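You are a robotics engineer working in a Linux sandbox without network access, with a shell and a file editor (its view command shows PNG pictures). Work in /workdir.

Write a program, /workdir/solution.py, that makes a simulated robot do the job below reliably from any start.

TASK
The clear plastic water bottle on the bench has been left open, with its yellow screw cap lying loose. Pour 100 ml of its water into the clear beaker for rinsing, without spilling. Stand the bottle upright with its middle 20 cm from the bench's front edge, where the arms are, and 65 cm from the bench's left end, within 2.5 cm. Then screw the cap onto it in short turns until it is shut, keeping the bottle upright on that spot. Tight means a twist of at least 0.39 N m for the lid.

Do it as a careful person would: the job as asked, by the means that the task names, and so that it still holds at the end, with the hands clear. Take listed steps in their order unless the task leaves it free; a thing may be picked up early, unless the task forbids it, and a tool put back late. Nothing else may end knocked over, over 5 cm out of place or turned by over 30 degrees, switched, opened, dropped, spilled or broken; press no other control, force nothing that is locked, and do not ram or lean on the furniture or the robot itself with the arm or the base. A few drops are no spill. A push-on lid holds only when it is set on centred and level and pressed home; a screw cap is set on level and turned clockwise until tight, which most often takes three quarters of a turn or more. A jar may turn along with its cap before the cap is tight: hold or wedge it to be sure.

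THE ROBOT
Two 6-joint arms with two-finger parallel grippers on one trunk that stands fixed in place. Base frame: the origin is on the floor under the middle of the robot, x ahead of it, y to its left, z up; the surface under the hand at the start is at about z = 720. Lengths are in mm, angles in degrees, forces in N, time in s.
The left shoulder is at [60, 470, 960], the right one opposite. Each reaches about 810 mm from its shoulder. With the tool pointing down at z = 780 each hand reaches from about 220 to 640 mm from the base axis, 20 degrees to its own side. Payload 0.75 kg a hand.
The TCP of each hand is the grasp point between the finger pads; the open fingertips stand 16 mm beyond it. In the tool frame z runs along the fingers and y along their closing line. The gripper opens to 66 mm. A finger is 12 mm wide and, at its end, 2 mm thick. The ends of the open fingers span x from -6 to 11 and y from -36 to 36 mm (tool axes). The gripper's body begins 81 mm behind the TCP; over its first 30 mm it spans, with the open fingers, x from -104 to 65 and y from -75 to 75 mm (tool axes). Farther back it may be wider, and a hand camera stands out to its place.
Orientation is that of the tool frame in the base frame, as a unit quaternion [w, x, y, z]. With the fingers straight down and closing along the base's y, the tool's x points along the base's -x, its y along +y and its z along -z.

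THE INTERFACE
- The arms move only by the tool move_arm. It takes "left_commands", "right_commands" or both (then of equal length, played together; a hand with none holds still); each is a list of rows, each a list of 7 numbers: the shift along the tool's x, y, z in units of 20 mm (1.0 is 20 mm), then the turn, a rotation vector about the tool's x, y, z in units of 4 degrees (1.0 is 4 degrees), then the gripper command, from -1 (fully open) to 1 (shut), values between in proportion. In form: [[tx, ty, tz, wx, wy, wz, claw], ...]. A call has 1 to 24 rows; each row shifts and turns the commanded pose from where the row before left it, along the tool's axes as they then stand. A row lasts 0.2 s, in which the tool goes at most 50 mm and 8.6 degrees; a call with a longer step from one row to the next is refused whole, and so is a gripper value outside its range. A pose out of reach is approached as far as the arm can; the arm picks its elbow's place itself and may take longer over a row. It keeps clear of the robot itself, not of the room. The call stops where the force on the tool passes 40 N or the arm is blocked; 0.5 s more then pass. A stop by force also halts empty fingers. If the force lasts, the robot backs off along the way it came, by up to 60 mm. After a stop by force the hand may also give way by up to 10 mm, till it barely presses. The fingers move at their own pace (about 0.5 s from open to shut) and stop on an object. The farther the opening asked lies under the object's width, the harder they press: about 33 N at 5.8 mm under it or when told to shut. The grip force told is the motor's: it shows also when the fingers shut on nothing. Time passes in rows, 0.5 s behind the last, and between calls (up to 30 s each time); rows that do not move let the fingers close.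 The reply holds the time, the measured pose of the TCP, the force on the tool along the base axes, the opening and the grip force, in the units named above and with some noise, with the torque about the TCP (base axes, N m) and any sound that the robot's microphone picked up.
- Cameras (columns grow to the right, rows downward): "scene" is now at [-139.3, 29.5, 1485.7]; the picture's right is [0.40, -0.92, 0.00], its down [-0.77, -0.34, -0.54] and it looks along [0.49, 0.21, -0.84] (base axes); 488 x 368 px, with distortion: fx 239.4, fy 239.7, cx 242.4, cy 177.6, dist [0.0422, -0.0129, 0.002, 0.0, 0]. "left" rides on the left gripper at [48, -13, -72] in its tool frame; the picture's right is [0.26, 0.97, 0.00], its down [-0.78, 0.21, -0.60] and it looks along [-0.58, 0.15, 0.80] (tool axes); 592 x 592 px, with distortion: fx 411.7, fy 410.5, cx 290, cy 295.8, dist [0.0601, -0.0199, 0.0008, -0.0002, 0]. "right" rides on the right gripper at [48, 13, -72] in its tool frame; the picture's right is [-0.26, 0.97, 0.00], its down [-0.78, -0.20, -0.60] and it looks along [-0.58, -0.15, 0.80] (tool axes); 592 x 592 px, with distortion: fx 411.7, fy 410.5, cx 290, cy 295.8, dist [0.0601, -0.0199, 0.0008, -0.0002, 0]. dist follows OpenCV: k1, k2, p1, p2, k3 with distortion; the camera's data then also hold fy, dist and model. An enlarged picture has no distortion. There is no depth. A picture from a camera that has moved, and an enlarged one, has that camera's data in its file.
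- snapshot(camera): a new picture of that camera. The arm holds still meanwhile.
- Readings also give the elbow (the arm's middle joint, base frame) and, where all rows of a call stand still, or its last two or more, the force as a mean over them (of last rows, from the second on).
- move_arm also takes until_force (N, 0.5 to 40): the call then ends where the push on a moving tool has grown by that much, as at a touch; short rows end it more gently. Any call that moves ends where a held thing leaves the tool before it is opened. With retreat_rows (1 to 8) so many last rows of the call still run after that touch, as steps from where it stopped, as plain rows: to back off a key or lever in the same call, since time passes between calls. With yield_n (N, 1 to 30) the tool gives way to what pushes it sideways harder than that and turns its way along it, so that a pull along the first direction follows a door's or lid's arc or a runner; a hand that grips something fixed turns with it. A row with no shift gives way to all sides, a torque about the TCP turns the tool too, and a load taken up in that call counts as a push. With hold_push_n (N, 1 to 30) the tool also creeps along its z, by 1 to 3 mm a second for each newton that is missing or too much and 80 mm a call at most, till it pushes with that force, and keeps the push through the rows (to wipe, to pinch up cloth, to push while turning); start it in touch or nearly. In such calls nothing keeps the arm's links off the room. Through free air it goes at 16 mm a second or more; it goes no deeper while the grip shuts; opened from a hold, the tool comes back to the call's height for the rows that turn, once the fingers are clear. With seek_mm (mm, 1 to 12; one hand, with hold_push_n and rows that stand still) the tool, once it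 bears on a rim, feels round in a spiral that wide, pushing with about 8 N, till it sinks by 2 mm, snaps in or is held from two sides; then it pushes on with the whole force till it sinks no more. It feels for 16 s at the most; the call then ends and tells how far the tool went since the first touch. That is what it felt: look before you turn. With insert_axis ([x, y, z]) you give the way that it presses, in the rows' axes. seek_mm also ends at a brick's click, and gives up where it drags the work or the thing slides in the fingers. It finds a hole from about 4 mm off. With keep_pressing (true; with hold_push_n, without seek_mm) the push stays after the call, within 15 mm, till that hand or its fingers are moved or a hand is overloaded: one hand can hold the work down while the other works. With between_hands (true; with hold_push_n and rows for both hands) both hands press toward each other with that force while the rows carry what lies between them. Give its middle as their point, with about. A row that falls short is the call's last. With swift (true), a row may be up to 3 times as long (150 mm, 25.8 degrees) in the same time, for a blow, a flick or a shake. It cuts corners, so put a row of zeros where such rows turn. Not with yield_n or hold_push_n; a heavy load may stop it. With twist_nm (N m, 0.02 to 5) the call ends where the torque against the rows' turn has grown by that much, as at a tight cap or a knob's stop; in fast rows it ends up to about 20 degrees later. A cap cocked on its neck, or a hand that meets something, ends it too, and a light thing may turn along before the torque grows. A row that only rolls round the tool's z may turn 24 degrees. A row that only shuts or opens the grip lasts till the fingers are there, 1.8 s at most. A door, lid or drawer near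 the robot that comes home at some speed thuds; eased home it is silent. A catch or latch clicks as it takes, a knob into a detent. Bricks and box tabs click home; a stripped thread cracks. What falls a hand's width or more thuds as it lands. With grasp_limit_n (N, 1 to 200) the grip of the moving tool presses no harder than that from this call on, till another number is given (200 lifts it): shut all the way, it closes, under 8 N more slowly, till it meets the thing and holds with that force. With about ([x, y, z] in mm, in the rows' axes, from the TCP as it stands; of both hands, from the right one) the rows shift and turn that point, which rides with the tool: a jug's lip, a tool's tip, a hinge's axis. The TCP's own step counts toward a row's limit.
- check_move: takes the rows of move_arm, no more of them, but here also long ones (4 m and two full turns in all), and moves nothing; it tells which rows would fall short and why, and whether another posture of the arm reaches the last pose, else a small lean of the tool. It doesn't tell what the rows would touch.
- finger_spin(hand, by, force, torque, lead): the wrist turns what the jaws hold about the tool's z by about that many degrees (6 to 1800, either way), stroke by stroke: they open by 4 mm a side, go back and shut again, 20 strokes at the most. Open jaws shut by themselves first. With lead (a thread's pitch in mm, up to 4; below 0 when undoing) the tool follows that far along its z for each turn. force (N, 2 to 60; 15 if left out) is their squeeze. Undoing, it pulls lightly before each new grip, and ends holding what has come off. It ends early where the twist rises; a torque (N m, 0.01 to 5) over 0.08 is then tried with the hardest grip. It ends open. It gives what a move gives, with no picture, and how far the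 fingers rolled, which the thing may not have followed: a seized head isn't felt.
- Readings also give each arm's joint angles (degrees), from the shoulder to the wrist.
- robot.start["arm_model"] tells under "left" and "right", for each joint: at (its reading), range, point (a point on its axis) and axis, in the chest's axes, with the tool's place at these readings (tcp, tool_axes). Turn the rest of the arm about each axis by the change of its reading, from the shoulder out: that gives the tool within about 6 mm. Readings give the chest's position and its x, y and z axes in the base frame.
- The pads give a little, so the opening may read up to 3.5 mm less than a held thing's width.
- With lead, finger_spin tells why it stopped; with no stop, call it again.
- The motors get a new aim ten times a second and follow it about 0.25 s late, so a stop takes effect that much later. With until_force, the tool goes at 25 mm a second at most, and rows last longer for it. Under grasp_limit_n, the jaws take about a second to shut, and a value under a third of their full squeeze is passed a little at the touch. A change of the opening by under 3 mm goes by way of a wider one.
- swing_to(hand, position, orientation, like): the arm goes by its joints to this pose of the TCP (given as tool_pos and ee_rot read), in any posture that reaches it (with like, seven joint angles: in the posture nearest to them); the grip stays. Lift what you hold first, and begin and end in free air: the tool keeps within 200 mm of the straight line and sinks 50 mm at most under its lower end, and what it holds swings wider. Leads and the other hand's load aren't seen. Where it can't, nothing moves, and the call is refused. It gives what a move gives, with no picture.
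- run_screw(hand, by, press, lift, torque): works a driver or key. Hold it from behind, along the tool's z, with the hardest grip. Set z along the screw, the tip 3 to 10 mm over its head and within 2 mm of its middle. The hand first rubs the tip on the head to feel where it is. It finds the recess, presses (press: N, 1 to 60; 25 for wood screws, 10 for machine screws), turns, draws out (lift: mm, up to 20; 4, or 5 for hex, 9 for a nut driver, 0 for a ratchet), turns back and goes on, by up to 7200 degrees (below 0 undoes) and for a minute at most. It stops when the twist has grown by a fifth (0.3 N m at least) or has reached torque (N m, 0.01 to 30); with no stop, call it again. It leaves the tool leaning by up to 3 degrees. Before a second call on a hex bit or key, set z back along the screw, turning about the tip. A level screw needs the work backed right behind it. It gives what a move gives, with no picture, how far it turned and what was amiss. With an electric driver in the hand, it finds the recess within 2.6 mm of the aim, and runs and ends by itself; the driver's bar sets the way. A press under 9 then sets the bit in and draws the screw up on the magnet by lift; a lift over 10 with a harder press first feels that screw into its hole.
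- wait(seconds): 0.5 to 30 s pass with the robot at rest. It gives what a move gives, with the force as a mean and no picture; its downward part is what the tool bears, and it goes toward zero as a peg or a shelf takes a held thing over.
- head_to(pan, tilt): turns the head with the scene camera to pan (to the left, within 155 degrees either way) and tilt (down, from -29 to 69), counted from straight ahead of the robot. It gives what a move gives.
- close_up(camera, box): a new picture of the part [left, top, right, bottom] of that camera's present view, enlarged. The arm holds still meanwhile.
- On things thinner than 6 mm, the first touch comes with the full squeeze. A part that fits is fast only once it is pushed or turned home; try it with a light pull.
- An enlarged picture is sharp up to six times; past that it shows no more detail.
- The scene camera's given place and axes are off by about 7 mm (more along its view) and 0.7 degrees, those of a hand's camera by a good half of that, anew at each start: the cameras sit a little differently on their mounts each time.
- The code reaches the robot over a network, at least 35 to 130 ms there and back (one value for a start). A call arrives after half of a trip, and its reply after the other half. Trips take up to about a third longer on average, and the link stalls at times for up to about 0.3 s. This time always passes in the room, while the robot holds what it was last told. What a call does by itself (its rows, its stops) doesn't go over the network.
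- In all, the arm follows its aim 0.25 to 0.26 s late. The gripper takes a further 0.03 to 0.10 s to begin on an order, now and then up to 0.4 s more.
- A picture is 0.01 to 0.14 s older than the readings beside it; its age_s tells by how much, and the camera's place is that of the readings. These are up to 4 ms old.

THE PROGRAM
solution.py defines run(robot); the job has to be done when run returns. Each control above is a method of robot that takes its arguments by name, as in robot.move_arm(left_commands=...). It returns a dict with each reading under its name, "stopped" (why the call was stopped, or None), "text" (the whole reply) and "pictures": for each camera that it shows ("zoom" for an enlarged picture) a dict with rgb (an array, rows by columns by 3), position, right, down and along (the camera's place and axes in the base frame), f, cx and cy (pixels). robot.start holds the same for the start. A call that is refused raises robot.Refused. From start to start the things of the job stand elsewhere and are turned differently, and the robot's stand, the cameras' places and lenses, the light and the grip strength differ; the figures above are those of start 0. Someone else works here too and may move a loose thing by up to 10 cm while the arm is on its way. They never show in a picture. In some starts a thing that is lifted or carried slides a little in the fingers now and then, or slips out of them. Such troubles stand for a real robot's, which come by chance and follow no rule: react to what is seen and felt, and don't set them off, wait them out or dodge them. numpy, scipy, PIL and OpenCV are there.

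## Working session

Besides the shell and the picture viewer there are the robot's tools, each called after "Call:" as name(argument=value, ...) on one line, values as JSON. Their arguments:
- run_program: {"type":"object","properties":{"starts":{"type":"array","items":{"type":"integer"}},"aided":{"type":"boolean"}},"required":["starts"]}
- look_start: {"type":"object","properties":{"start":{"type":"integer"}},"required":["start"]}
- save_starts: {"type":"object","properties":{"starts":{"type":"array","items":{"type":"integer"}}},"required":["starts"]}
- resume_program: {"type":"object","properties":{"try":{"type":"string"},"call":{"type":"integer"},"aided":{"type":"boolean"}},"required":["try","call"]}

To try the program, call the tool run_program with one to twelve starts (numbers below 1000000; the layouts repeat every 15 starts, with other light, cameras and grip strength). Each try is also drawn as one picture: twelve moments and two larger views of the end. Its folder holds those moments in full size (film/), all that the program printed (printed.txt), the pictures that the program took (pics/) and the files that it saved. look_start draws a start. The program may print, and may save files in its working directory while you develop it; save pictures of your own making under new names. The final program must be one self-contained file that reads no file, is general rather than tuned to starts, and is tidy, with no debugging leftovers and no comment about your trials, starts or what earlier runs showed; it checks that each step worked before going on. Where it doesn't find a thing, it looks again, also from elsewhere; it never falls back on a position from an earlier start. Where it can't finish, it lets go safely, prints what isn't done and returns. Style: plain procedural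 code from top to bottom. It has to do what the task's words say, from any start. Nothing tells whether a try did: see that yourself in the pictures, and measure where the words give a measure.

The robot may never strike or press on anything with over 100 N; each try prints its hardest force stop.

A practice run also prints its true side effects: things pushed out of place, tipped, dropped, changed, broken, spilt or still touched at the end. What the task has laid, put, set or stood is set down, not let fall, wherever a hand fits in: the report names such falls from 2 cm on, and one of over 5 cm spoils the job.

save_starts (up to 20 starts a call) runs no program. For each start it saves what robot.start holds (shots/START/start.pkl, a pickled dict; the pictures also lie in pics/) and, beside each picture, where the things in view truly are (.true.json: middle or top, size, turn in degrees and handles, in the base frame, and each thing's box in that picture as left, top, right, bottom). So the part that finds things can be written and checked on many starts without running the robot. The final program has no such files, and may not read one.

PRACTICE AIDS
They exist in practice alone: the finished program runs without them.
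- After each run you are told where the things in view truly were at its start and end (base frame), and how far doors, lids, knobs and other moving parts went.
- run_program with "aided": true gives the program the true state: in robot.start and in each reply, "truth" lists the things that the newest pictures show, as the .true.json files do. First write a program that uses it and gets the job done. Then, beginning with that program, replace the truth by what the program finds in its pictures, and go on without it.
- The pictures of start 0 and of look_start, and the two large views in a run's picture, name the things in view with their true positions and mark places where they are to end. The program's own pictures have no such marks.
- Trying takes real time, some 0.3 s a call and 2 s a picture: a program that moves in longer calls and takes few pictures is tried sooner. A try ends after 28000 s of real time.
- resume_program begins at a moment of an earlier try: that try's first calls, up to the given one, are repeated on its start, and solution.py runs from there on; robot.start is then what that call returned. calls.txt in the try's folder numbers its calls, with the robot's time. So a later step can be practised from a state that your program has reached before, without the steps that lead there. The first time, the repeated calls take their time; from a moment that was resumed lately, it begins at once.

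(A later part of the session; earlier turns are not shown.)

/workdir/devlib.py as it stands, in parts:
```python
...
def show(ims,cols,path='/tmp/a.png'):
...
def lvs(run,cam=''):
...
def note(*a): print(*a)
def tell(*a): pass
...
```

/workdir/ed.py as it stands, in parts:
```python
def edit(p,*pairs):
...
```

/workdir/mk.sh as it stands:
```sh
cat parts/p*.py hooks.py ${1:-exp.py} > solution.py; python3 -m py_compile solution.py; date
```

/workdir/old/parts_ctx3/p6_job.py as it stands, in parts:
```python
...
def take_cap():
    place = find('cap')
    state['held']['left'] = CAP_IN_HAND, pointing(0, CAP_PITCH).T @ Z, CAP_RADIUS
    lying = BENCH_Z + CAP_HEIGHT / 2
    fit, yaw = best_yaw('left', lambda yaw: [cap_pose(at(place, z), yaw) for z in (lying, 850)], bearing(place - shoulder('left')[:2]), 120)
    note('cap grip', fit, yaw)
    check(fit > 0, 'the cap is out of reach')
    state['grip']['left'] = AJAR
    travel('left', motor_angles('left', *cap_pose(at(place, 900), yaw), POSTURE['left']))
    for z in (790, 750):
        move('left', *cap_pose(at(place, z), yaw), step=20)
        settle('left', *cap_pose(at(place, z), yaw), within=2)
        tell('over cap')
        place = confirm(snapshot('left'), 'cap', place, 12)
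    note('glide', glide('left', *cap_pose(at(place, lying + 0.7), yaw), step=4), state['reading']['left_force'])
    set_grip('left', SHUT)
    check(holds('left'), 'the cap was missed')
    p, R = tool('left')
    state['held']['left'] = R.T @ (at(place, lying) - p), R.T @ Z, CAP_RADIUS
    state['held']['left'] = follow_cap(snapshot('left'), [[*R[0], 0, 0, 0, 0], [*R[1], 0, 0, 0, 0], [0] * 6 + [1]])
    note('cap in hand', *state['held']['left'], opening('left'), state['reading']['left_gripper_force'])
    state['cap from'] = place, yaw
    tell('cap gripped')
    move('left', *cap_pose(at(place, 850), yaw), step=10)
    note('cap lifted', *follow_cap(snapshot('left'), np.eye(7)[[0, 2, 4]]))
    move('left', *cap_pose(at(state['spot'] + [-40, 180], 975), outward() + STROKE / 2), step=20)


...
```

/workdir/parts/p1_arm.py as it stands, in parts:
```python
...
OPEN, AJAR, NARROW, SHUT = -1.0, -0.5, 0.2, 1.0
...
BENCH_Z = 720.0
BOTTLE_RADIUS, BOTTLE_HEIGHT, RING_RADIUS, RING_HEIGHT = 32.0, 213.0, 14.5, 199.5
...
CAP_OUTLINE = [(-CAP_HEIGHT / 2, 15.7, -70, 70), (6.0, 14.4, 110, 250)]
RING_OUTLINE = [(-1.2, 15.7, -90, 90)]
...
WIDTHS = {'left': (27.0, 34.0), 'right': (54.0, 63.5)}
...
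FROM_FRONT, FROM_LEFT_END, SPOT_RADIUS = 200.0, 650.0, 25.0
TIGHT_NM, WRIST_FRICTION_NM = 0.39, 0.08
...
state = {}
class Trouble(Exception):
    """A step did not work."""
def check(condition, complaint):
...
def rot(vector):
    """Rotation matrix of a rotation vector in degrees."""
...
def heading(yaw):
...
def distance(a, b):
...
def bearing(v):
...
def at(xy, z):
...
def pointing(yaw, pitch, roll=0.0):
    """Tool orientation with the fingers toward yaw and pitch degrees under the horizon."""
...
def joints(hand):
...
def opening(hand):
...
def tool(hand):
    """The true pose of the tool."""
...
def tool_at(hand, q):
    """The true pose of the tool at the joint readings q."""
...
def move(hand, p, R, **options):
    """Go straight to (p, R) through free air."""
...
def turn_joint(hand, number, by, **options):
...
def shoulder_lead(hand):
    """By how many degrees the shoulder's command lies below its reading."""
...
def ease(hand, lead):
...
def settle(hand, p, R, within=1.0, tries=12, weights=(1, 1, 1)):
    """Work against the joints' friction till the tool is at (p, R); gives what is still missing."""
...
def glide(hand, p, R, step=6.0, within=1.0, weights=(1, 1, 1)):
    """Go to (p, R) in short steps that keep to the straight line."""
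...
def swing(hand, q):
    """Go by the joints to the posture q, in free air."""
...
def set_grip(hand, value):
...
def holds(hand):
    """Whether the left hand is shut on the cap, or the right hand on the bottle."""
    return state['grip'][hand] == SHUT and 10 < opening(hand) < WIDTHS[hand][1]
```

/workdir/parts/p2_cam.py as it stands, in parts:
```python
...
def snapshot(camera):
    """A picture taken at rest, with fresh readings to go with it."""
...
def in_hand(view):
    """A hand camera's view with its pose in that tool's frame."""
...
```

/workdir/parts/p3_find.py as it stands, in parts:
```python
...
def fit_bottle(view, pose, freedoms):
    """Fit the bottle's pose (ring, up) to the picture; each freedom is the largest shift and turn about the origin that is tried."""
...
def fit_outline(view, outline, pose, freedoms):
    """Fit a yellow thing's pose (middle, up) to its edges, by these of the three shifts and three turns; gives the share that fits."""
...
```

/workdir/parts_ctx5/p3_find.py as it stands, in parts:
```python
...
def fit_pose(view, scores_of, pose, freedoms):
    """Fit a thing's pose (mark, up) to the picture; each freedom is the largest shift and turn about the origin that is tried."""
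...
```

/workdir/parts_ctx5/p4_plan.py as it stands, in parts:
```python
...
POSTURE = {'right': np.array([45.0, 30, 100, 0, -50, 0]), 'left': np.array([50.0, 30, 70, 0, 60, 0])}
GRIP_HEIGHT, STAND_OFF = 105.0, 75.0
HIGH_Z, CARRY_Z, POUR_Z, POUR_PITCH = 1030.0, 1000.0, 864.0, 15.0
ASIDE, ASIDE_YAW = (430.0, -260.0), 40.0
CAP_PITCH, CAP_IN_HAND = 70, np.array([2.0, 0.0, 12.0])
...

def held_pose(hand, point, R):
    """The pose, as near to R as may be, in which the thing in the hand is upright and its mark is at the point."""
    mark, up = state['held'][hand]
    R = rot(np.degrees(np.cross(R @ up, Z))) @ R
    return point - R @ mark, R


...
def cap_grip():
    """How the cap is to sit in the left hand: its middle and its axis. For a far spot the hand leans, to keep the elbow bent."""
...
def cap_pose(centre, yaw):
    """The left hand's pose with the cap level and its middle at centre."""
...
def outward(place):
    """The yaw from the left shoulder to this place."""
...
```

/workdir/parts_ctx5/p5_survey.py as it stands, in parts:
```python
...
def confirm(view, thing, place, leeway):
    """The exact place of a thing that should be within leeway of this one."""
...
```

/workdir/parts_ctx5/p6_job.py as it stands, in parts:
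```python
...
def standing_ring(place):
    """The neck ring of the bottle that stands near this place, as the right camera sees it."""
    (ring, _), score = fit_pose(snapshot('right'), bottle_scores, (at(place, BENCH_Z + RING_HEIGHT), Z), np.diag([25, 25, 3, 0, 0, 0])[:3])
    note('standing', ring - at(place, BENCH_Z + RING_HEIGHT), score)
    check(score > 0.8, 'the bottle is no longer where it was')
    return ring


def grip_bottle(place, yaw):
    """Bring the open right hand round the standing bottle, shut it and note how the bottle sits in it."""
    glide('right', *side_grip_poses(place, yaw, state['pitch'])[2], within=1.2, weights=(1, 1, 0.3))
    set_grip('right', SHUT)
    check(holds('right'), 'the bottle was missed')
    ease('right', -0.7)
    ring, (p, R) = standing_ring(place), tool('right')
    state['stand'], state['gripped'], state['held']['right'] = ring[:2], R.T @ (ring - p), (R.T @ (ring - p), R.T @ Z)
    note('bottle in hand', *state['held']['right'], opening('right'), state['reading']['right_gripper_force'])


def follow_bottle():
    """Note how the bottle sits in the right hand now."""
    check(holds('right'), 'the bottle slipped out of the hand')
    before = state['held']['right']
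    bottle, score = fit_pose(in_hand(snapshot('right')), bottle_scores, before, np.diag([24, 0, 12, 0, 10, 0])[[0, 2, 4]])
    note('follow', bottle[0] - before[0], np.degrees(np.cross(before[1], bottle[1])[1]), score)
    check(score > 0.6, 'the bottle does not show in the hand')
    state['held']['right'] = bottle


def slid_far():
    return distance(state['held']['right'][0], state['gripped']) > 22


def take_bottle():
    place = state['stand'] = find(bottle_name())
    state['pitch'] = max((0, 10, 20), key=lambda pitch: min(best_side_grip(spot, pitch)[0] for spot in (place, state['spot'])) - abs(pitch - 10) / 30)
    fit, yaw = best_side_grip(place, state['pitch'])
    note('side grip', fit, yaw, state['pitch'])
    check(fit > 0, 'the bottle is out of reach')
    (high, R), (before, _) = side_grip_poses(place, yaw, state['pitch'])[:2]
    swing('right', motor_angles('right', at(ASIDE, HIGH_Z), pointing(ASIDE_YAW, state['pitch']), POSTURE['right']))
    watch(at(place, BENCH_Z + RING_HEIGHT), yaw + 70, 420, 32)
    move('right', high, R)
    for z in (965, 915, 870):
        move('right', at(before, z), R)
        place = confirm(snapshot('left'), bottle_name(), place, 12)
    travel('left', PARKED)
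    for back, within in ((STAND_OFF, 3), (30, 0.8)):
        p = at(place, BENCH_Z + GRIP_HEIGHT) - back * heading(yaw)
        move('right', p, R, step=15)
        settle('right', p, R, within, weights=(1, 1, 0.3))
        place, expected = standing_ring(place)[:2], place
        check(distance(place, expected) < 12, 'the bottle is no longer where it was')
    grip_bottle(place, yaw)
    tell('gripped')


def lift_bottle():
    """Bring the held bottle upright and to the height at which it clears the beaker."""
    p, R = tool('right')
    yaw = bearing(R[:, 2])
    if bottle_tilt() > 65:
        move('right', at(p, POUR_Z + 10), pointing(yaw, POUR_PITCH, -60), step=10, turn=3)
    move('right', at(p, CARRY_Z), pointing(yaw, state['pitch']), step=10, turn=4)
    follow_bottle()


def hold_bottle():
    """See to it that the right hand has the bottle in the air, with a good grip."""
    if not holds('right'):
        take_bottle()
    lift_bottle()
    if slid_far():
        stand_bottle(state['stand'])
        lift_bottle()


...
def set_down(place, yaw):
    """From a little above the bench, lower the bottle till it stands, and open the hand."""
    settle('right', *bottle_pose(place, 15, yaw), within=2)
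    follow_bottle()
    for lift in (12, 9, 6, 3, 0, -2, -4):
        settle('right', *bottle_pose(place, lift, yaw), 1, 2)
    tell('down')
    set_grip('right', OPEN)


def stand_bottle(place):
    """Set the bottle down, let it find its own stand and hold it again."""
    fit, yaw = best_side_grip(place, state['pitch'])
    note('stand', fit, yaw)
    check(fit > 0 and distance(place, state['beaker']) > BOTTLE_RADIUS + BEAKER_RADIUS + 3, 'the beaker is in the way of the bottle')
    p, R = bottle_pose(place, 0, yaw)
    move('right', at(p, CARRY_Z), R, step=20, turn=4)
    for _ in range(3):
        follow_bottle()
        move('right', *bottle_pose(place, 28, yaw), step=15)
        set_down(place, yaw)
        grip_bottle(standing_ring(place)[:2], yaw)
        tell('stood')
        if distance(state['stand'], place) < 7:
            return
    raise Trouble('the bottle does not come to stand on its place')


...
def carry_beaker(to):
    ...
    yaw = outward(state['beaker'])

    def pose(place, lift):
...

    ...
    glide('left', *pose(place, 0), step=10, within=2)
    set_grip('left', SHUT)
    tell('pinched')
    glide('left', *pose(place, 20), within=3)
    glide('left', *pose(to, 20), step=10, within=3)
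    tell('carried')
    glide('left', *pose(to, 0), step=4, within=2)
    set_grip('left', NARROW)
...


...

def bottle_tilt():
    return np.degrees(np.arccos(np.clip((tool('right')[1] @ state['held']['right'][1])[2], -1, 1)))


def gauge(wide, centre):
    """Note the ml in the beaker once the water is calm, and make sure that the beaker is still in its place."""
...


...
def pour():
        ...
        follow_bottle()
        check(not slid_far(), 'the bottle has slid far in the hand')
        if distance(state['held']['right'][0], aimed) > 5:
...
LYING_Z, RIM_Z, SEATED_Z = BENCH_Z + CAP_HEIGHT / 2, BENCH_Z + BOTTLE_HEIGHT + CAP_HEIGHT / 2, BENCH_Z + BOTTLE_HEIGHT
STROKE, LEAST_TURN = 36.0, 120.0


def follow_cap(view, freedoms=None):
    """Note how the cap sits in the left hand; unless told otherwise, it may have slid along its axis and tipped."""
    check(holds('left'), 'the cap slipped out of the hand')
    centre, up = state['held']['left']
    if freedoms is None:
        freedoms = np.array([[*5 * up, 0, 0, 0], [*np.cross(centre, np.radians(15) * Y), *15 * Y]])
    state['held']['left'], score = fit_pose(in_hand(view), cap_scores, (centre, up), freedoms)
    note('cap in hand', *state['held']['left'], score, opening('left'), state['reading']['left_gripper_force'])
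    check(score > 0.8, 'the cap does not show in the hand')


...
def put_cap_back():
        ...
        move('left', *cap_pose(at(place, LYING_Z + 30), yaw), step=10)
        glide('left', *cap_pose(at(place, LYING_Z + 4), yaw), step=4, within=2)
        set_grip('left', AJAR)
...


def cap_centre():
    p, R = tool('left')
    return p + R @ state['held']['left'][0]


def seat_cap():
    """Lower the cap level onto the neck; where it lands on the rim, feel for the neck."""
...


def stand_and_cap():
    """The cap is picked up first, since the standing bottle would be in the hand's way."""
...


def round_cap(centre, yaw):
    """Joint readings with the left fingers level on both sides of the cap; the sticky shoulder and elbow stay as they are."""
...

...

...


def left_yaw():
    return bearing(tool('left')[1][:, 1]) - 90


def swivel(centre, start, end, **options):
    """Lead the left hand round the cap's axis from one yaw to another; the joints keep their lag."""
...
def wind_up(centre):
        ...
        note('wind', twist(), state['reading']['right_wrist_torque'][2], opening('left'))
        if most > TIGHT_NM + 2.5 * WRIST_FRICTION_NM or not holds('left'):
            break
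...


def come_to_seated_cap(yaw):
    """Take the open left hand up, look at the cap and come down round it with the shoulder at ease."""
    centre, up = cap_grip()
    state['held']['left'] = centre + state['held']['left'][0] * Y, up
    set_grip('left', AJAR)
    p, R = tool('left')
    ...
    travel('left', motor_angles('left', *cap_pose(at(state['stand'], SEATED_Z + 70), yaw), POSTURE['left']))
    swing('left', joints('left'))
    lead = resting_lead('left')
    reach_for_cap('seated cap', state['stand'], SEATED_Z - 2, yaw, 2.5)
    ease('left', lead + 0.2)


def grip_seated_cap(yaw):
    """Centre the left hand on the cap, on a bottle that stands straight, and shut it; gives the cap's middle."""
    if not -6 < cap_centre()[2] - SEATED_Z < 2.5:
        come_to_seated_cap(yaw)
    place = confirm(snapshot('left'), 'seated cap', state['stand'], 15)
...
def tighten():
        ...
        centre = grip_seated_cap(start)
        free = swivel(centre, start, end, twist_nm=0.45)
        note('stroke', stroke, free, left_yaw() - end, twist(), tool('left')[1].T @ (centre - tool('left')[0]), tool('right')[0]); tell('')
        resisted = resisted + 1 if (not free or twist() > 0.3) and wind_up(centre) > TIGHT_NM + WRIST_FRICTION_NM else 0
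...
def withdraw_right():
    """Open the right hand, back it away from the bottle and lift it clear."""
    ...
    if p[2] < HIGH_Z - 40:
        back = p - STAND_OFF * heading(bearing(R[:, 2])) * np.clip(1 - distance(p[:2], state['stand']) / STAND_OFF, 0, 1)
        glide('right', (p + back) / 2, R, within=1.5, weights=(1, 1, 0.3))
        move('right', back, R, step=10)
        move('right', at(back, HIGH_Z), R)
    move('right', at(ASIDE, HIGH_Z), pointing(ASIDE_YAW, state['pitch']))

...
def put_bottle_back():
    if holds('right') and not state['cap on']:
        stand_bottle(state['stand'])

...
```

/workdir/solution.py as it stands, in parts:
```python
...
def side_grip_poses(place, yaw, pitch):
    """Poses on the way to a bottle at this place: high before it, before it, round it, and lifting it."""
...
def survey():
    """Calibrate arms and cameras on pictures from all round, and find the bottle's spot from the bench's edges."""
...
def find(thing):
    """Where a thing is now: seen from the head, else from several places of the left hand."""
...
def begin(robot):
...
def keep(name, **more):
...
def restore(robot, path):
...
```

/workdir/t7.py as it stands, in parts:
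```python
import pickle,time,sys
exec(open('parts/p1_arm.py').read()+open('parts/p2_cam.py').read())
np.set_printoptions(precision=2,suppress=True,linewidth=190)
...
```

```bash
cd /workdir && cat runs/024_start56/notes.txt | cut -c1-160 | tail -n +151 | head -90; python3 t53.py 2>&1 | cut -c1-260 | head -40
```

```text
 597.5 wind 0.16 -0.08 30.20
 598.8 wind 0.38 -0.39 30.20
 600.1 wind 0.58 -0.56 30.20
 601.4 wind 0.57 -0.47 30.20
 602.6 wind 0.66 -0.55 30.20
 606.7 confirm seated cap [0.6 0. ] 0.95
 606.7 cap in tool [ 2.42 -1.2  14.69]
 612.3 stroke 8 True 0.11 -0.15 [ 1.03 -4.66 15.54] [456.94  12.51 825.01]
  T  612.3 bottle 455,9,827 t2 y-21; beaker 586,-31,767 t0 y166; lid 457,5,931 t2 y57;
 617.4 confirm seated cap [ 1.2 -3.3] 0.98
 618.8 cap in tool [ 1.41 -1.21 16.22]
 624.1 STOPPED move_arm stopped in row 8 (left hand): the held thing left the tool; the commanded pose is now the measured one
 624.1 stroke 9 False 2.35 -0.01 [-1.28 -2.08 16.72] [460.49   9.55 825.51]
  T  624.1 bottle 458,5,828 t5 y-22; beaker 586,-31,767 t0 y166; lid 461,-3,931 t5 y56;
 625.5 wind 0.02 0.01 0.00
 638.0 nod left -2.90 -0.50
 648.2 confirm seated cap [ 12.  -14.7] 0.98
 648.2 TROUBLE the seated cap is no longer where it was
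  T trouble 648.2 bottle 458,5,828 t5 y-22; beaker 586,-31,767 t0 y166; lid 462,-3,931 t5 y56;
 664.9 nod left -2.90 -0.40
 670.3 confirm seated cap [ 11.4 -15. ] 0.97
 670.3 TROUBLE the seated cap is no longer where it was
  T trouble 670.3 bottle 458,5,828 t5 y-22; beaker 586,-31,767 t0 y166; lid 461,-3,931 t5 y56;
 687.4 nod left -2.80 -0.90
 691.8 confirm seated cap [ 11.7 -14.4] 0.98
 691.8 TROUBLE the seated cap is no longer where it was
  T trouble 691.8 bottle 458,5,828 t5 y-22; beaker 586,-31,767 t0 y166; lid 461,-2,931 t5 y56;
 708.9 nod left -3.00 -0.70
 713.4 confirm seated cap [ 11.7 -14.1] 0.98
 713.4 TROUBLE the seated cap is no longer where it was
  T trouble 713.4 bottle 458,5,828 t5 y-22; beaker 586,-31,767 t0 y166; lid 461,-2,931 t5 y56;
  T end 735.2 bottle 458,9,826 t0 y-20; beaker 586,-31,767 t0 y166; lid 458,9,930 t0 y58;
33 OK  sc 14.79 957:0.5,-0.1 951:-0.7,-0.5 946:-0.0,-1.8 945:-0.0,-0.4 945:0.2,-0.4 942:-0.0,0.5 939:-0.4,0.7 939:-0.1,0.6 933:-0.3,1.3 933:-0.3,2.8 933:0.2,2.9
       ottle 450,57,827 t1 y55;  562,54,767 t0 y170; lid 449,55,933 t1 y-44;   83.6 survey [455.23  52.24] -0.46
34 BAD sc 16.00 956:-0.3,0.0 950:-0.4,-0.7 951:0.0,-0.7 950:-0.2,-1.1 950:0.2,0.1 948:0.7,0.4 947:0.4,1.4 943:-0.1,1.7 943:2.0,1.4 942:1.8,0.9 941:2.6,0.8
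       ottle 402,11,827 t1 y115;  371,182,767 t0 y106; lid 405,7,939 t3 y-165;   84.6 survey [410.95  11.1 ] 1.56
34 BAD sc 16.00 959:-0.6,0.2 957:-0.3,-0.2 956:0.0,0.0 954:-0.6,-0.3 946:-0.3,-1.2 942:0.2,-0.9 941:0.7,0.1 941:0.8,0.1 941:2.6,0.6 941:3.1,0.6 941:2.1,0.4
       ottle 402,11,827 t1 y114;  371,182,767 t0 y106; lid 404,7,939 t2 y-165;   84.6 survey [410.95  11.1 ] 1.56
34 BAD sc 16.00 958:0.1,-1.1 957:-0.0,-2.0 954:-0.3,-2.9 954:-0.2,-0.7 944:-0.9,1.1 943:-0.5,1.9 944:2.3,1.9 941:1.8,1.0 941:2.5,1.0 940:2.8,0.7 940:2.4,0.5
       ottle 403,11,826 t0 y115;  371,182,767 t0 y106; lid 404,9,939 t3 y-166;   84.6 survey [410.95  11.1 ] 1.56
41 OK  sc 14.98 953:-0.8,-0.7 949:-0.6,0.0 948:-0.2,-0.2 945:0.2,-0.3 942:-0.2,-0.6 942:0.1,-0.6 941:0.4,-0.5 936:-0.3,-0.6 935:0.1,-0.7 935:-0.3,0.4 934:0.1,0.2
       ottle 449,12,827 t0 y-5;  586,-31,767 t0 y166; lid 449,12,935 t1 y-43;   89.1 survey [455.87  15.9 ] 3.14
43 BAD sc 14.60 957:-0.1,0.2 954:-0.3,-1.4 949:0.2,-1.5 947:-0.6,-0.3 946:-0.2,1.4 947:-1.1,1.7 946:0.9,0.5 942:0.9,-0.4 942:0.8,-0.9 940:0.7,-1.1 940:1.7,-0.8
       ottle 447,3,826 t0 y-113;  504,109,767 t0 y169; lid 447,3,933 t0 y-111;   89.8 survey [450.     5.78] -2.62
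46 OK  sc 15.05 955:0.1,-0.9 950:-0.5,-0.8 949:-0.4,0.0 947:0.0,0.3 944:-0.2,1.3 944:-0.6,1.5 941:0.0,1.6 939:1.3,-0.2 936:0.1,-0.4 934:-0.4,-0.5 933:-0.5,-0.1
       ottle 450,65,827 t0 y155;  474,165,767 t0 y125; lid 449,65,933 t1 y-99;   87.9 survey [453.71  53.26] -1.95
32 BAD sc 1.42 952:-0.1,-1.2 950:-0.7,0.2 950:-0.2,0.2 950:0.9,0.1 946:0.2,1.4 940:-0.7,-0.3 940:-0.7,-1.4 941:-1.5,-0.6 944:1.2,0.1 942:1.5,0.7 940:1.4,0.7
       ottle 405,-38,827 t1 y59;  514,34,767 t0 y-152; lid 405,-39,933 t0 y-37;   84.3 survey [408.   -38.97] 2.61
35 BAD sc 0.86 957:-0.3,0.3 954:0.9,-0.4 952:-0.1,-1.1 952:-0.5,-1.1 950:0.7,-0.1 943:0.2,0.3 941:-0.2,0.4 941:0.2,0.6 940:1.6,1.1 940:2.7,1.3 939:2.6,0.9
       ottle 351,13,827 t1 y131;  496,-21,767 t0 y1; lid 352,12,934 t6 y48;   86.5 survey [347.04   8.  ] -0.53
47 BAD sc 1.42 956:0.2,-0.8 954:0.3,-1.4 949:-0.1,-1.5 948:-0.5,-0.8 948:-0.5,0.3 949:-0.1,0.4 949:0.8,0.3 942:1.1,0.5 942:1.1,0.7 941:1.7,1.0 941:2.2,1.1
       ottle 402,-38,826 t0 y65;  514,34,767 t0 y-152; lid 404,-39,933 t21 y-30;   86.5 survey [409.   -37.94] 2.08
49 BAD sc 0.97 958:0.3,1.4 956:2.8,0.9 947:0.8,0.5 946:0.1,-0.1 944:0.1,-0.4 941:0.2,-0.0 941:0.2,-0.0 941:0.9,-0.1 941:1.5,0.2 940:2.5,0.4 940:1.9,0.3
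       ottle 396,8,827 t0 y110;  372,182,767 t0 y106; lid 397,5,939 t4 y-165;   90.9 survey [404.95  12.02] 2.35
49 BAD sc 1.12 957:-0.5,-0.2 956:-0.1,0.0 956:0.8,0.2 952:-0.5,-0.7 949:-0.7,-1.0 943:0.5,-0.5 941:0.4,-1.2 941:1.0,-1.1 940:2.0,-0.9 940:2.6,-0.1 940:2.4,-0.1
       ottle 400,11,827 t0 y110;  372,182,767 t0 y106; lid 401,8,939 t3 y172;   90.9 survey [404.95  12.02] 2.35
49 OK  sc 0.89 954:-1.0,-0.2 950:0.1,-0.5 947:0.7,-1.1 946:-0.1,-1.0 946:0.6,-0.4 944:0.1,1.1 942:-0.1,1.1 940:-0.7,0.8 937:-1.1,0.7 933:-0.2,1.6 933:2.4,2.4
       ottle 402,10,827 t1 y110;  372,182,767 t0 y106; lid 403,9,933 t0 y172;   90.9 survey [404.95  12.02] 2.35
53 BAD sc 1.64 950:0.4,1.1 951:0.2,0.7 949:0.1,0.5 946:-0.0,0.2 943:0.3,0.1 942:-0.2,0.1 942:-0.2,-0.2 942:-0.2,-0.3 941:-0.1,-0.6 940:1.9,-0.4 940:1.8,-0.3
       ottle 452,16,827 t0 y25;  477,108,767 t0 y6; lid 451,16,933 t1 y-117;   87.3 survey [452.05  10.77] 3.30
55 BAD sc 1.60 948:-0.3,0.1 946:0.3,-1.6 943:-0.0,-2.0 944:-0.2,-1.3 944:-0.2,0.3 944:-0.0,0.6 943:1.0,0.8 942:0.4,0.9 941:0.5,0.8 941:0.5,0.8 941:0.6,0.7
       ottle 453,14,827 t1 y-125;  569,1,767 t0 y-146; lid 451,13,934 t3 y-32;   83.9 survey [445.05  10.8 ] -1.09
56 OK  sc 1.61 949:-0.3,-0.5 945:-0.3,0.7 945:-0.3,0.7 946:-0.4,0.8 944:0.6,0.3 944:-0.2,0.1 944:-0.2,0.1 944:0.7,0.5 942:0.3,0.2 941:0.3,-0.0 934:0.3,-0.8
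       ottle 450,12,827 t0 y-20;  586,-31,767 t0 y166; lid 450,12,933 t0 y-40;   88.2 survey [454.75  19.68] 2.66
58 BAD sc 1.64 952:0.3,-1.1 947:0.4,-1.2 941:-0.7,-1.1 941:-1.9,-0.1 943:-0.6,-0.4 945:-0.1,-0.1 943:0.8,0.2 942:1.1,2.0 942:1.4,2.0 941:-0.1,1.2 940:1.5,1.2
       ottle 447,16,827 t1 y-112;  504,109,767 t0 y169; lid 447,16,939 t4 y-110;   86.7 survey [445.04   9.8 ] 0.49
58 OK  sc 1.70 958:0.9,-0.1 951:-0.2,-0.3 947:0.5,-0.4 945:0.0,-0.6 943:0.4,-0.8 940:-1.0,-0.8 939:-1.1,-0.6 940:0.9,0.2 939:1.1,0.3 934:0.1,1.1 932:0.1,0.6
       ottle 452,16,827 t0 y-112;  504,109,767 t0 y169; lid 452,16,933 t0 y-105;   86.7 survey [445.04   9.8 ] 0.49
```

```bash
cd /workdir && cat ed.py && cat > /tmp/e1.py <<'EOF'
import sys; sys.path.insert(0,'/workdir')
from ed import edit
edit('parts/p1_arm.py',
("""    return state['grip'][hand] == SHUT and 10 < opening(hand) < WIDTHS[hand][1]
""","""    return hand in state['held'] and state['grip'][hand] == SHUT and 10 < opening(hand) < WIDTHS[hand][1]


def grasp(hand):
    \"\"\"Shut the left hand on the cap, or the right hand on the bottle's body.\"\"\"
    set_grip(hand, SHUT)
    check(WIDTHS[hand][0] < opening(hand) < WIDTHS[hand][1], f'the {hand} hand has missed its grip')
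"""))
edit('parts/p6_job.py',
("fit_pose(snapshot('right'), bottle_scores, (at(place","fit_bottle(snapshot('right'), (at(place"),
("""    set_grip('right', SHUT)
    check(holds('right'), 'the bottle was missed')
    ease('right', -0.7)
""","""    state['held'].pop('right', None)
    grasp('right')
    ease('right', -0.7)
"""),
("""    before = state['held']['right']
    bottle, score = fit_pose(in_hand(snapshot('right')), bottle_scores, before, np.diag([24, 0, 12, 0, 10, 0])[[0, 2, 4]])
    note('follow', bottle[0] - before[0], np.degrees(np.cross(before[1], bottle[1])[1]), score)
    check(score > 0.6, 'the bottle does not show in the hand')
    state['held']['right'] = bottle


def slid_far():
    return distance(state['held']['right'][0], state['gripped']) > 22
""","""    view, (ring, up) = in_hand(snapshot('right')), state['held']['right']
    bottle, score = fit_bottle(view, (ring, up), np.diag([24, 0, 12, 0, 10, 0])[[0, 2, 4]])
    note('follow', bottle[0] - ring, np.degrees(np.cross(up, bottle[1])[1]), score, opening('right'))
    check(score > 0.6, 'the bottle does not show in the hand')
    state['held']['right'] = bottle


def slide():
    \"\"\"How far the bottle has slid through the fingers.\"\"\"
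    return distance(state['held']['right'][0], state['gripped'])


def bottle_tilt():
    return np.degrees(np.arccos(np.clip((tool('right')[1] @ state['held']['right'][1])[2], -1, 1)))


def bottle_stands():
    return bottle_tilt() < 10 and held_mark('right')[2] < BENCH_Z + RING_HEIGHT + 10


def close_in(place, yaw):
    \"\"\"From before the bottle, move the right hand in while its camera looks at it, and grip it.\"\"\"
    for back, within in ((STAND_OFF, 3), (30, 0.8)):
        p, R = at(place, BENCH_Z + GRIP_HEIGHT) - back * heading(yaw), pointing(yaw, state['pitch'])
        move('right', p, R, step=15)
        settle('right', p, R, within, weights=(1, 1, 0.3))
        place, expected = standing_ring(place)[:2], place
        check(distance(place, expected) < 12, 'the bottle is no longer where it was')
    grip_bottle(place, yaw)


def back_off():
    \"\"\"Draw the open right hand straight back from the bottle.\"\"\"
    p, R = tool('right')
    back = p - heading(bearing(R[:, 2])) * max(STAND_OFF - distance(p[:2], state['stand']), 0)
    glide('right', (p + back) / 2, R, within=1.5, weights=(1, 1, 0.3))
    move('right', back, R, step=10)
"""),
("""    for back, within in ((STAND_OFF, 3), (30, 0.8)):
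        p = at(place, BENCH_Z + GRIP_HEIGHT) - back * heading(yaw)
        move('right', p, R, step=15)
        settle('right', p, R, within, weights=(1, 1, 0.3))
        place, expected = standing_ring(place)[:2], place
        check(distance(place, expected) < 12, 'the bottle is no longer where it was')
    grip_bottle(place, yaw)
    tell('gripped')
""","""    close_in(place, yaw)
    tell('gripped')
"""),
("""    move('right', at(p, CARRY_Z), pointing(yaw, state['pitch']), step=10, turn=4)
    follow_bottle()
""","""    move('right', at(p, CARRY_Z + slide()), pointing(yaw, state['pitch']), step=10, turn=4)
    follow_bottle()
    if slide() > FAR_SLIDE:
        move('right', at(p, CARRY_Z + slide()), pointing(yaw, state['pitch']), step=10)
"""),
("""    lift_bottle()
    if slid_far():
        stand_bottle(state['stand'])
        lift_bottle()


def carry_aside():
    move('right', at(ASIDE, CARRY_Z), pointing""","""    lift_bottle()
    for _ in range(3):
        if slide() > FAR_SLIDE:
            stand_bottle(state['stand'])
            lift_bottle()
    check(slide() <= FAR_SLIDE, 'the bottle keeps sliding in the hand')


def carry_aside():
    move('right', at(ASIDE, CARRY_Z + slide()), pointing"""),
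("""    tell('down')
    set_grip('right', OPEN)
""","""    tell('down')
    set_grip('right', OPEN)
    state['stand'] = place
"""),
("""    move('right', at(p, CARRY_Z), R, step=20, turn=4)
    for _ in range(3):""","""    move('right', at(p, CARRY_Z + slide()), R, step=20, turn=4)
    for _ in range(3):"""),
("""        grip_bottle(standing_ring(place)[:2], yaw)
        tell('stood')
""","""        if slide() > FAR_SLIDE:
            back_off()
            close_in(place, yaw)
        else:
            grip_bottle(standing_ring(place)[:2], yaw)
        tell('stood')
"""),
("""def bottle_tilt():
    return np.degrees(np.arccos(np.clip((tool('right')[1] @ state['held']['right'][1])[2], -1, 1)))


def gauge""","def gauge"),
("check(not slid_far(), 'the","check(slide() <= FAR_SLIDE, 'the"),
("""def follow_cap(view, freedoms=None):
    \"\"\"Note how the cap sits in the left hand; unless told otherwise, it may have slid along its axis and tipped.\"\"\"
    check(holds('left'), 'the cap slipped out of the hand')
    centre, up = state['held']['left']
    if freedoms is None:
        freedoms = np.array([[*5 * up, 0, 0, 0], [*np.cross(centre, np.radians(15) * Y), *15 * Y]])
    state['held']['left'], score = fit_pose(in_hand(view), cap_scores, (centre, up), freedoms)
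    note('cap in hand', *state['held']['left'], score, opening('left'), state['reading']['left_gripper_force'])
    check(score > 0.8, 'the cap does not show in the hand')
""","""def follow_cap(view):
    \"\"\"Note how the cap sits in the left hand now.\"\"\"
    check(holds('left'), 'the cap slipped out of the hand')
    centre, up = state['held']['left']
    fits = [fit_outline(in_hand(view), CAP_OUTLINE, (centre + by * up, up), [0, 1, 2, 4]) for by in (0, -6, 4)]
    cap, share = max(fits, key=lambda fit: fit[1])
    note('cap in hand', *cap, share, opening('left'), state['reading']['left_gripper_force'])
    check(share > 0.6, 'the cap does not show in the hand')
    state['held']['left'] = cap
"""),
("""    set_grip('left', SHUT)
    p, R = tool('left')
    state['held']['left'], state['cap from'] = (R.T @ (at(place, LYING_Z) - p), R.T @ Z), (place, yaw)
    follow_cap(snapshot('left'), np.c_[4 * R[:2], np.zeros((2, 3))])
    tell('cap gripped')
""","""    state['cap from'] = place, yaw
    grasp('left')
    tell('cap gripped')
"""),
("at(place, LYING_Z + 4), yaw), step=4","at(place, LYING_Z + 6), yaw), step=4"),
("""def cap_centre():
    p, R = tool('left')
    return p + R @ state['held']['left'][0]


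""",""),
("""        back = p - STAND_OFF * heading(bearing(R[:, 2])) * np.clip(1 - distance(p[:2], state['stand']) / STAND_OFF, 0, 1)
        glide('right', (p + back) / 2, R, within=1.5, weights=(1, 1, 0.3))
        move('right', back, R, step=10)
        move('right', at(back, HIGH_Z), R)
""","""        back_off()
        move('right', at(state['command']['right'][0], HIGH_Z), R)
"""),
("""    if not holds('right'):
        withdraw_right()
    elif not state['cap on']:
        lift_bottle()
""","""    if not holds('right') or (state['cap on'] and bottle_stands()):
        withdraw_right()
    else:
        lift_bottle()
"""),
("""    if holds('right') and not state['cap on']:
        stand_bottle""","""    if holds('right') and not bottle_stands():
        stand_bottle"""),
)
s=open('parts/p6_job.py').read()
a=s.index('def seat_cap():'); b=s.index('def stand_and_cap():'); c=s.index('def round_cap('); d=s.index('def left_yaw():')
round_cap=s[c:d]
new='''def find_neck(yaw):
    """The middle of the neck ring, where the sight lines from beside it and from over it meet."""
    sights = []
    for aside in (70, 0):
        pose = cap_pose(at(state['stand'], RIM_Z + 30) + aside * heading(yaw + 90), yaw)
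        move('left', *pose, step=20)
        settle('left', *pose, within=2)
        view = snapshot('left')
        follow_cap(view)
        ring = at(confirm(view, 'bottle', state['stand'], 10), BENCH_Z + RING_HEIGHT)
        (ring, _), share = fit_outline(view, RING_OUTLINE, (ring, Z), [0, 1])
        note('ring', ring, share)
        check(share > 0.5, 'the neck does not show')
        sights.append((ring, (view['p'] - ring) / (view['p'] - ring)[2]))
    (a, u), (b, v) = sights
    return b + v * np.clip((b - a) @ (u - v) / ((u - v) @ (u - v)), -4, 4)


def lower_cap(rim, yaw):
    """Let the shoulder sink till the cap rests, while the wrist keeps it over the place where it would lie on the rim."""
    heights = [np.inf] * STALLS
    for _ in range(40):
        heights.append(held_mark('left')[2])
        if heights[-1] < rim[2] + 4 and heights[-1 - STALLS] - heights[-1] < 1:
            break
        if heights[-1] > rim[2] + 1:
            settle('left', *tool_at('left', round_cap(at(rim, heights[-1]), yaw)), 0.5, 5, (1, 1, 0))
        note('sink', (held_mark('left') - rim) @ rot(Z * outward(rim[:2])), shoulder_lead('left'), np.array(state['reading']['left_force']))
        turn_joint('left', 2, SINK)
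    turn_joint('left', 2, -STALLS * SINK)


def seat_cap():
    """Lower the cap level onto the neck; where it lands on the rim, lift it and aim anew."""
    yaw = outward(state['stand']) + STROKE / 2
    for off in (0, 0, -1.3, 1.3, -2.5, 2.5):
        rim = find_neck(yaw) + (RIM_Z - BENCH_Z - RING_HEIGHT) * Z + off * heading(yaw)
        note('rim', rim)
        for above in (24, 19, 15, 12, 9):
            settle('left', *cap_pose(rim + above * Z, yaw), 0.5, 2)
        follow_cap(snapshot('left'))
        lower_cap(rim, yaw)
        note('lowered', held_mark('left') - rim)
        follow_cap(snapshot('left'))
        note('lowered again', held_mark('left') - rim); tell('seated')
        if held_mark('left')[2] < rim[2] - (RIM_Z - SEATED_Z) / 2:
            state['cap on'], state['stand'] = True, rim[:2]
            return
        move('left', *cap_pose(rim + 30 * Z, yaw), step=10)
    raise Trouble('the cap did not go onto the neck')


'''
s=s[:a]+round_cap+new+s[b:c]+s[d:]
s=s.replace("STROKE, LEAST_TURN = 36.0, 120.0","STROKE, LEAST_TURN = 36.0, 120.0\nSINK, STALLS = 0.3, 7")
open('parts/p6_job.py','w').write(s)
edit('parts/p6_job.py',
("""        if most > TIGHT_NM + 2.5 * WRIST_FRICTION_NM or""","""        if most > TIGHT_NM + 2 * WRIST_FRICTION_NM or"""),
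("""    centre, up = cap_grip()
    state['held']['left'] = centre + state['held']['left'][0] * Y, up
""","""    state['held']['left'] = CAP_IN_HAND + state['held']['left'][0] * Y, cap_grip()[1]
"""),
("""    swing('left', joints('left'))
""",""),
("SEATED_Z - 2, yaw, 2.5)","SEATED_Z - 3, yaw, 1.5)"),
("""    if not -6 < cap_centre()[2] - SEATED_Z < 2.5:
""","""    if not -6 < held_mark('left')[2] - SEATED_Z < 2.5 - min(state['turned'] / 90, 3):
"""),
("""    set_grip('left', SHUT)
    check(holds('left') and holds('right'), 'the cap or the bottle is not held')
""","""    grasp('left')
    check(holds('right'), 'the bottle is not held')
"""),
("""        take_bottle()
    start, end =""","""        take_bottle()
    if distance(state['stand'], state['spot']) > 0.6 * SPOT_RADIUS:
        hold_bottle()
        stand_bottle(state['spot'])
    start, end ="""),
("""        free = swivel(centre, start, end, twist_nm=0.45)
""","""        free = not resisted and swivel(centre, start, end, twist_nm=0.3)
"""),
)
edit('parts/p4_plan.py',
("GRIP_HEIGHT, STAND_OFF = 105.0, 75.0","GRIP_HEIGHT, STAND_OFF, FAR_SLIDE = 105.0, 75.0, 22.0"),
("def held_pose(","""def held_mark(hand):
    \"\"\"Where the mark of the thing in the hand is: the bottle's neck ring or the cap's middle.\"\"\"
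    p, R = tool(hand)
    return p + R @ state['held'][hand][0]


def held_pose("""))
EOF
python3 /tmp/e1.py && grep -n "cap_centre\|slid_far\|fit_pose\|cap_scores" parts/*.py; grep -h "KEPT stood\|KEPT survey" runs/024_*/notes.txt; for r in runs/024_*; do echo $r $(grep -c "KEPT stood" $r/notes.txt); done
```

```text
def edit(p,*pairs):
    s=open(p).read()
    for a,b in pairs:
        assert s.count(a)==1,(p,a,s.count(a))
        s=s.replace(a,b)
    open(p,'w').write(s)
KEPT survey call 71
KEPT stood call 282
KEPT survey call 71
KEPT stood call 264
KEPT survey call 71
KEPT stood call 285
KEPT survey call 71
KEPT stood call 344
KEPT stood call 478
KEPT stood call 618
KEPT survey call 71
KEPT stood call 291
KEPT survey call 71
KEPT stood call 266
KEPT survey call 71
KEPT stood call 332
KEPT survey call 71
KEPT stood call 269
KEPT stood call 382
runs/024_start32 1
runs/024_start35 1
runs/024_start47 1
runs/024_start49 3
runs/024_start53 1
runs/024_start55 1
runs/024_start56 1
runs/024_start58 2
```

```bash
cd /workdir && cat > exp.py <<'EOF'

def run(robot):
    global GRIP_HEIGHT
    begin(robot); restore(robot,'/workdir/runs/024_start56/survey.pkl'); state['reading']=robot.start
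    state['beaker']=find('beaker')
    take_bottle(); place=state['stand']; yaw=bearing(tool('right')[1][:,2]); keep('g')
    for h in (130,140,150,160,170,180):
        set_grip('right',OPEN); back_off()
        GRIP_HEIGHT=h
        for back, within in ((STAND_OFF, 3), (30, 0.8)):
            p, R = at(place, BENCH_Z + GRIP_HEIGHT) - back * heading(yaw), pointing(yaw, state['pitch'])
            move('right', p, R, step=15)
            settle('right', p, R, within, weights=(1, 1, 0.3))
        glide('right', *side_grip_poses(place, yaw, state['pitch'])[2], within=1.2, weights=(1, 1, 0.3))
        set_grip('right',SHUT); snapshot('right'); note('H',h,tool('right')[0],opening('right')); tell('')
    GRIP_HEIGHT=105.
    set_grip('right',OPEN); back_off(); close_in(place,yaw)
    p,R=tool('right')
    move('right', at(p, CARRY_Z), pointing(yaw, state['pitch']), step=10, turn=4)
    snapshot('right'); note('lifted',tool('right')[0],opening('right')); tell(''); keep('lifted')
EOF
./mk.sh && python3 -c "import ast;ast.parse(open('solution.py').read())"
```

```text
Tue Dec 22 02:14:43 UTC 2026
```

Call:
resume_program(try="024_start56", call=71, aided=true)

```text
start 56: the program ran to its end; ended at 343 s after 275 calls; force stops 0; side effects: water bottle is still touched; picture: runs/025_start56/film.png
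truly, at the start (base frame, mm): deionised water bottle middle [360.0, -58.0, 826.0], turned 10.0 degrees; lab beaker middle [586.0, -31.0, 767.0], turned 166.0 degrees; bench top top [610.0, -320.0, 720.0], turned -90.0 degrees; lid middle [390.0, 100.0, 726.0], turned -90.0 degrees
truly, at the end (base frame, mm): deionised water bottle middle [359.0, -56.0, 975.0], turned 12.0 degrees; lab beaker middle [586.0, -31.0, 767.0], turned 166.0 degrees; bench top top [610.0, -320.0, 720.0], turned -90.0 degrees; lid middle [390.0, 100.0, 726.0], turned -90.0 degrees; creased connector part middle [609.0, -190.0, 736.0], turned -105.0 degrees; tester switch middle [657.0, 0.0, 746.0], turned to -12.0 degrees (shut -12.0, open 12.0); test button middle [700.0, 18.0, 776.0], slid to -0.0 (shut 0.0, open 3.0); lot card middle [590.0, -300.0, 721.0], turned -95.0 degrees; ioniser fan middle [670.0, 549.0, 835.0], turned to -0.0 degrees (shut 0.0, open 360.0); tester socket contacts middle [698.0, 100.0, 773.0], slid to -0.0 (shut 0.0, open 2.0); sponge middle [570.0, 230.0, 735.0]; continuity tester middle [720.0, 60.0, 748.0], turned -90.0 degrees; bench ioniser middle [670.0, 547.0, 812.0], turned -90.0 degrees
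truly, parts that move: ioniser fan turns from 0 (shut) to 360 (open) degrees: -0 at the start, -0 to -0 on the way, -0 at the end; tester socket contacts slides from 0 (shut) to 2 (open) mm: -0 at the start, -0 to -0 on the way, -0 at the end; flux remover spray trigger turns from 0 (shut) to 20 (open) degrees: -0 at the start, -0 to -0 on the way, -0 at the end; test button slides from 0 (shut) to 3 (open) mm: -0 at the start, -0 to -0 on the way, -0 at the end; tester switch turns from -12 (shut) to 12 (open) degrees: -12 at the start, -12 to -12 on the way, -12 at the end; parts scale tare button slides from 0 (shut) to 2 (open) mm: -0 at the start, -0 to -0 on the way, -0 at the end; ioniser switch turns from -12 (shut) to 12 (open) degrees: -12 at the start, -12 to -12 on the way, -12 at the end
```

```bash
cd /workdir && cut -c1-170 runs/025_start56/notes.txt; cat > t63.py <<'EOF'
from devlib import *
import re
N=open('runs/025_start56/notes.txt').read().splitlines(); V=lvs('025_start56','right')
ts=[float(l.split()[0]) for l in N if ' H ' in l or ' lifted ' in l and 'KEPT' not in l or 'bottle in hand' in l]
vs=[min(V.values(),key=lambda v:abs(v['t']-t)) for t in ts]
show([cv2.resize(v['rgb'],(390,390)) for v in vs],3)
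EOF
python3 t63.py
```

```text
  87.2 find beaker [591.  -23.5] 0.78
  87.2 find bottle [364.5 -52.5] 0.81
  87.2 side grip 1.00 75 10
  91.9 watch 1.00 145
 100.3 confirm bottle [-1.2  1.2] 0.74
 102.8 confirm bottle [-0.3 -0.3] 0.75
 105.3 confirm bottle [0.6 0.3] 0.77
 112.3 standing [-1.28 -5.19 -2.4 ] 2.05
 118.4 standing [ 0.25  0.78 -2.47] 2.11
 130.0 standing [0.78 5.75 2.38] 1.22
 130.0 bottle in hand [-97.56   0.4  -13.01] [-0.98  0.   -0.18] 59.20 33.00
  T gripped 130.0 bottle 359,-57,827 t0 y11; beaker 586,-31,767 t0 y166; lid 390,100,726 t0 y-90;
KEPT g call 41
 155.0 H 130 [363.27 -49.71 850.98] 57.20
  T  155.0 bottle 359,-56,827 t0 y10; beaker 586,-31,767 t0 y166; lid 390,100,726 t0 y-90;
 187.1 H 140 [363.34 -49.36 859.2 ] 58.60
  T  187.1 bottle 359,-54,827 t1 y16; beaker 586,-31,767 t0 y166; lid 390,100,726 t0 y-90;
 215.3 H 150 [364.85 -49.43 870.19] 53.10
  T  215.3 bottle 360,-55,827 t0 y13; beaker 586,-31,767 t0 y166; lid 390,100,726 t0 y-90;
 246.7 H 160 [363.34 -48.89 880.04] 46.50
  T  246.7 bottle 359,-55,827 t1 y11; beaker 586,-31,767 t0 y166; lid 390,100,726 t0 y-90;
 269.0 H 170 [364.03 -49.69 890.45] 39.80
  T  269.0 bottle 360,-55,827 t0 y11; beaker 586,-31,767 t0 y166; lid 390,100,726 t0 y-90;
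 302.1 H 180 [364.23 -49.64 899.02] 34.10
  T  302.1 bottle 360,-55,827 t0 y11; beaker 586,-31,767 t0 y166; lid 390,100,726 t0 y-90;
 316.5 standing [-1.56 -3.91 -2.34] 2.05
 325.0 standing [ 1.03  1.03 -2.06] 2.10
 336.3 standing [ 0.53  2.06 -1.82] 1.37
 336.3 bottle in hand [-92.32   0.38 -15.03] [-0.98  0.   -0.18] 59.50 31.50
 342.6 lifted [361.5  -53.27 972.19] 59.40
  T  342.6 bottle 359,-56,975 t3 y12; beaker 586,-31,767 t0 y166; lid 390,100,726 t0 y-90;
KEPT lifted call 275
```

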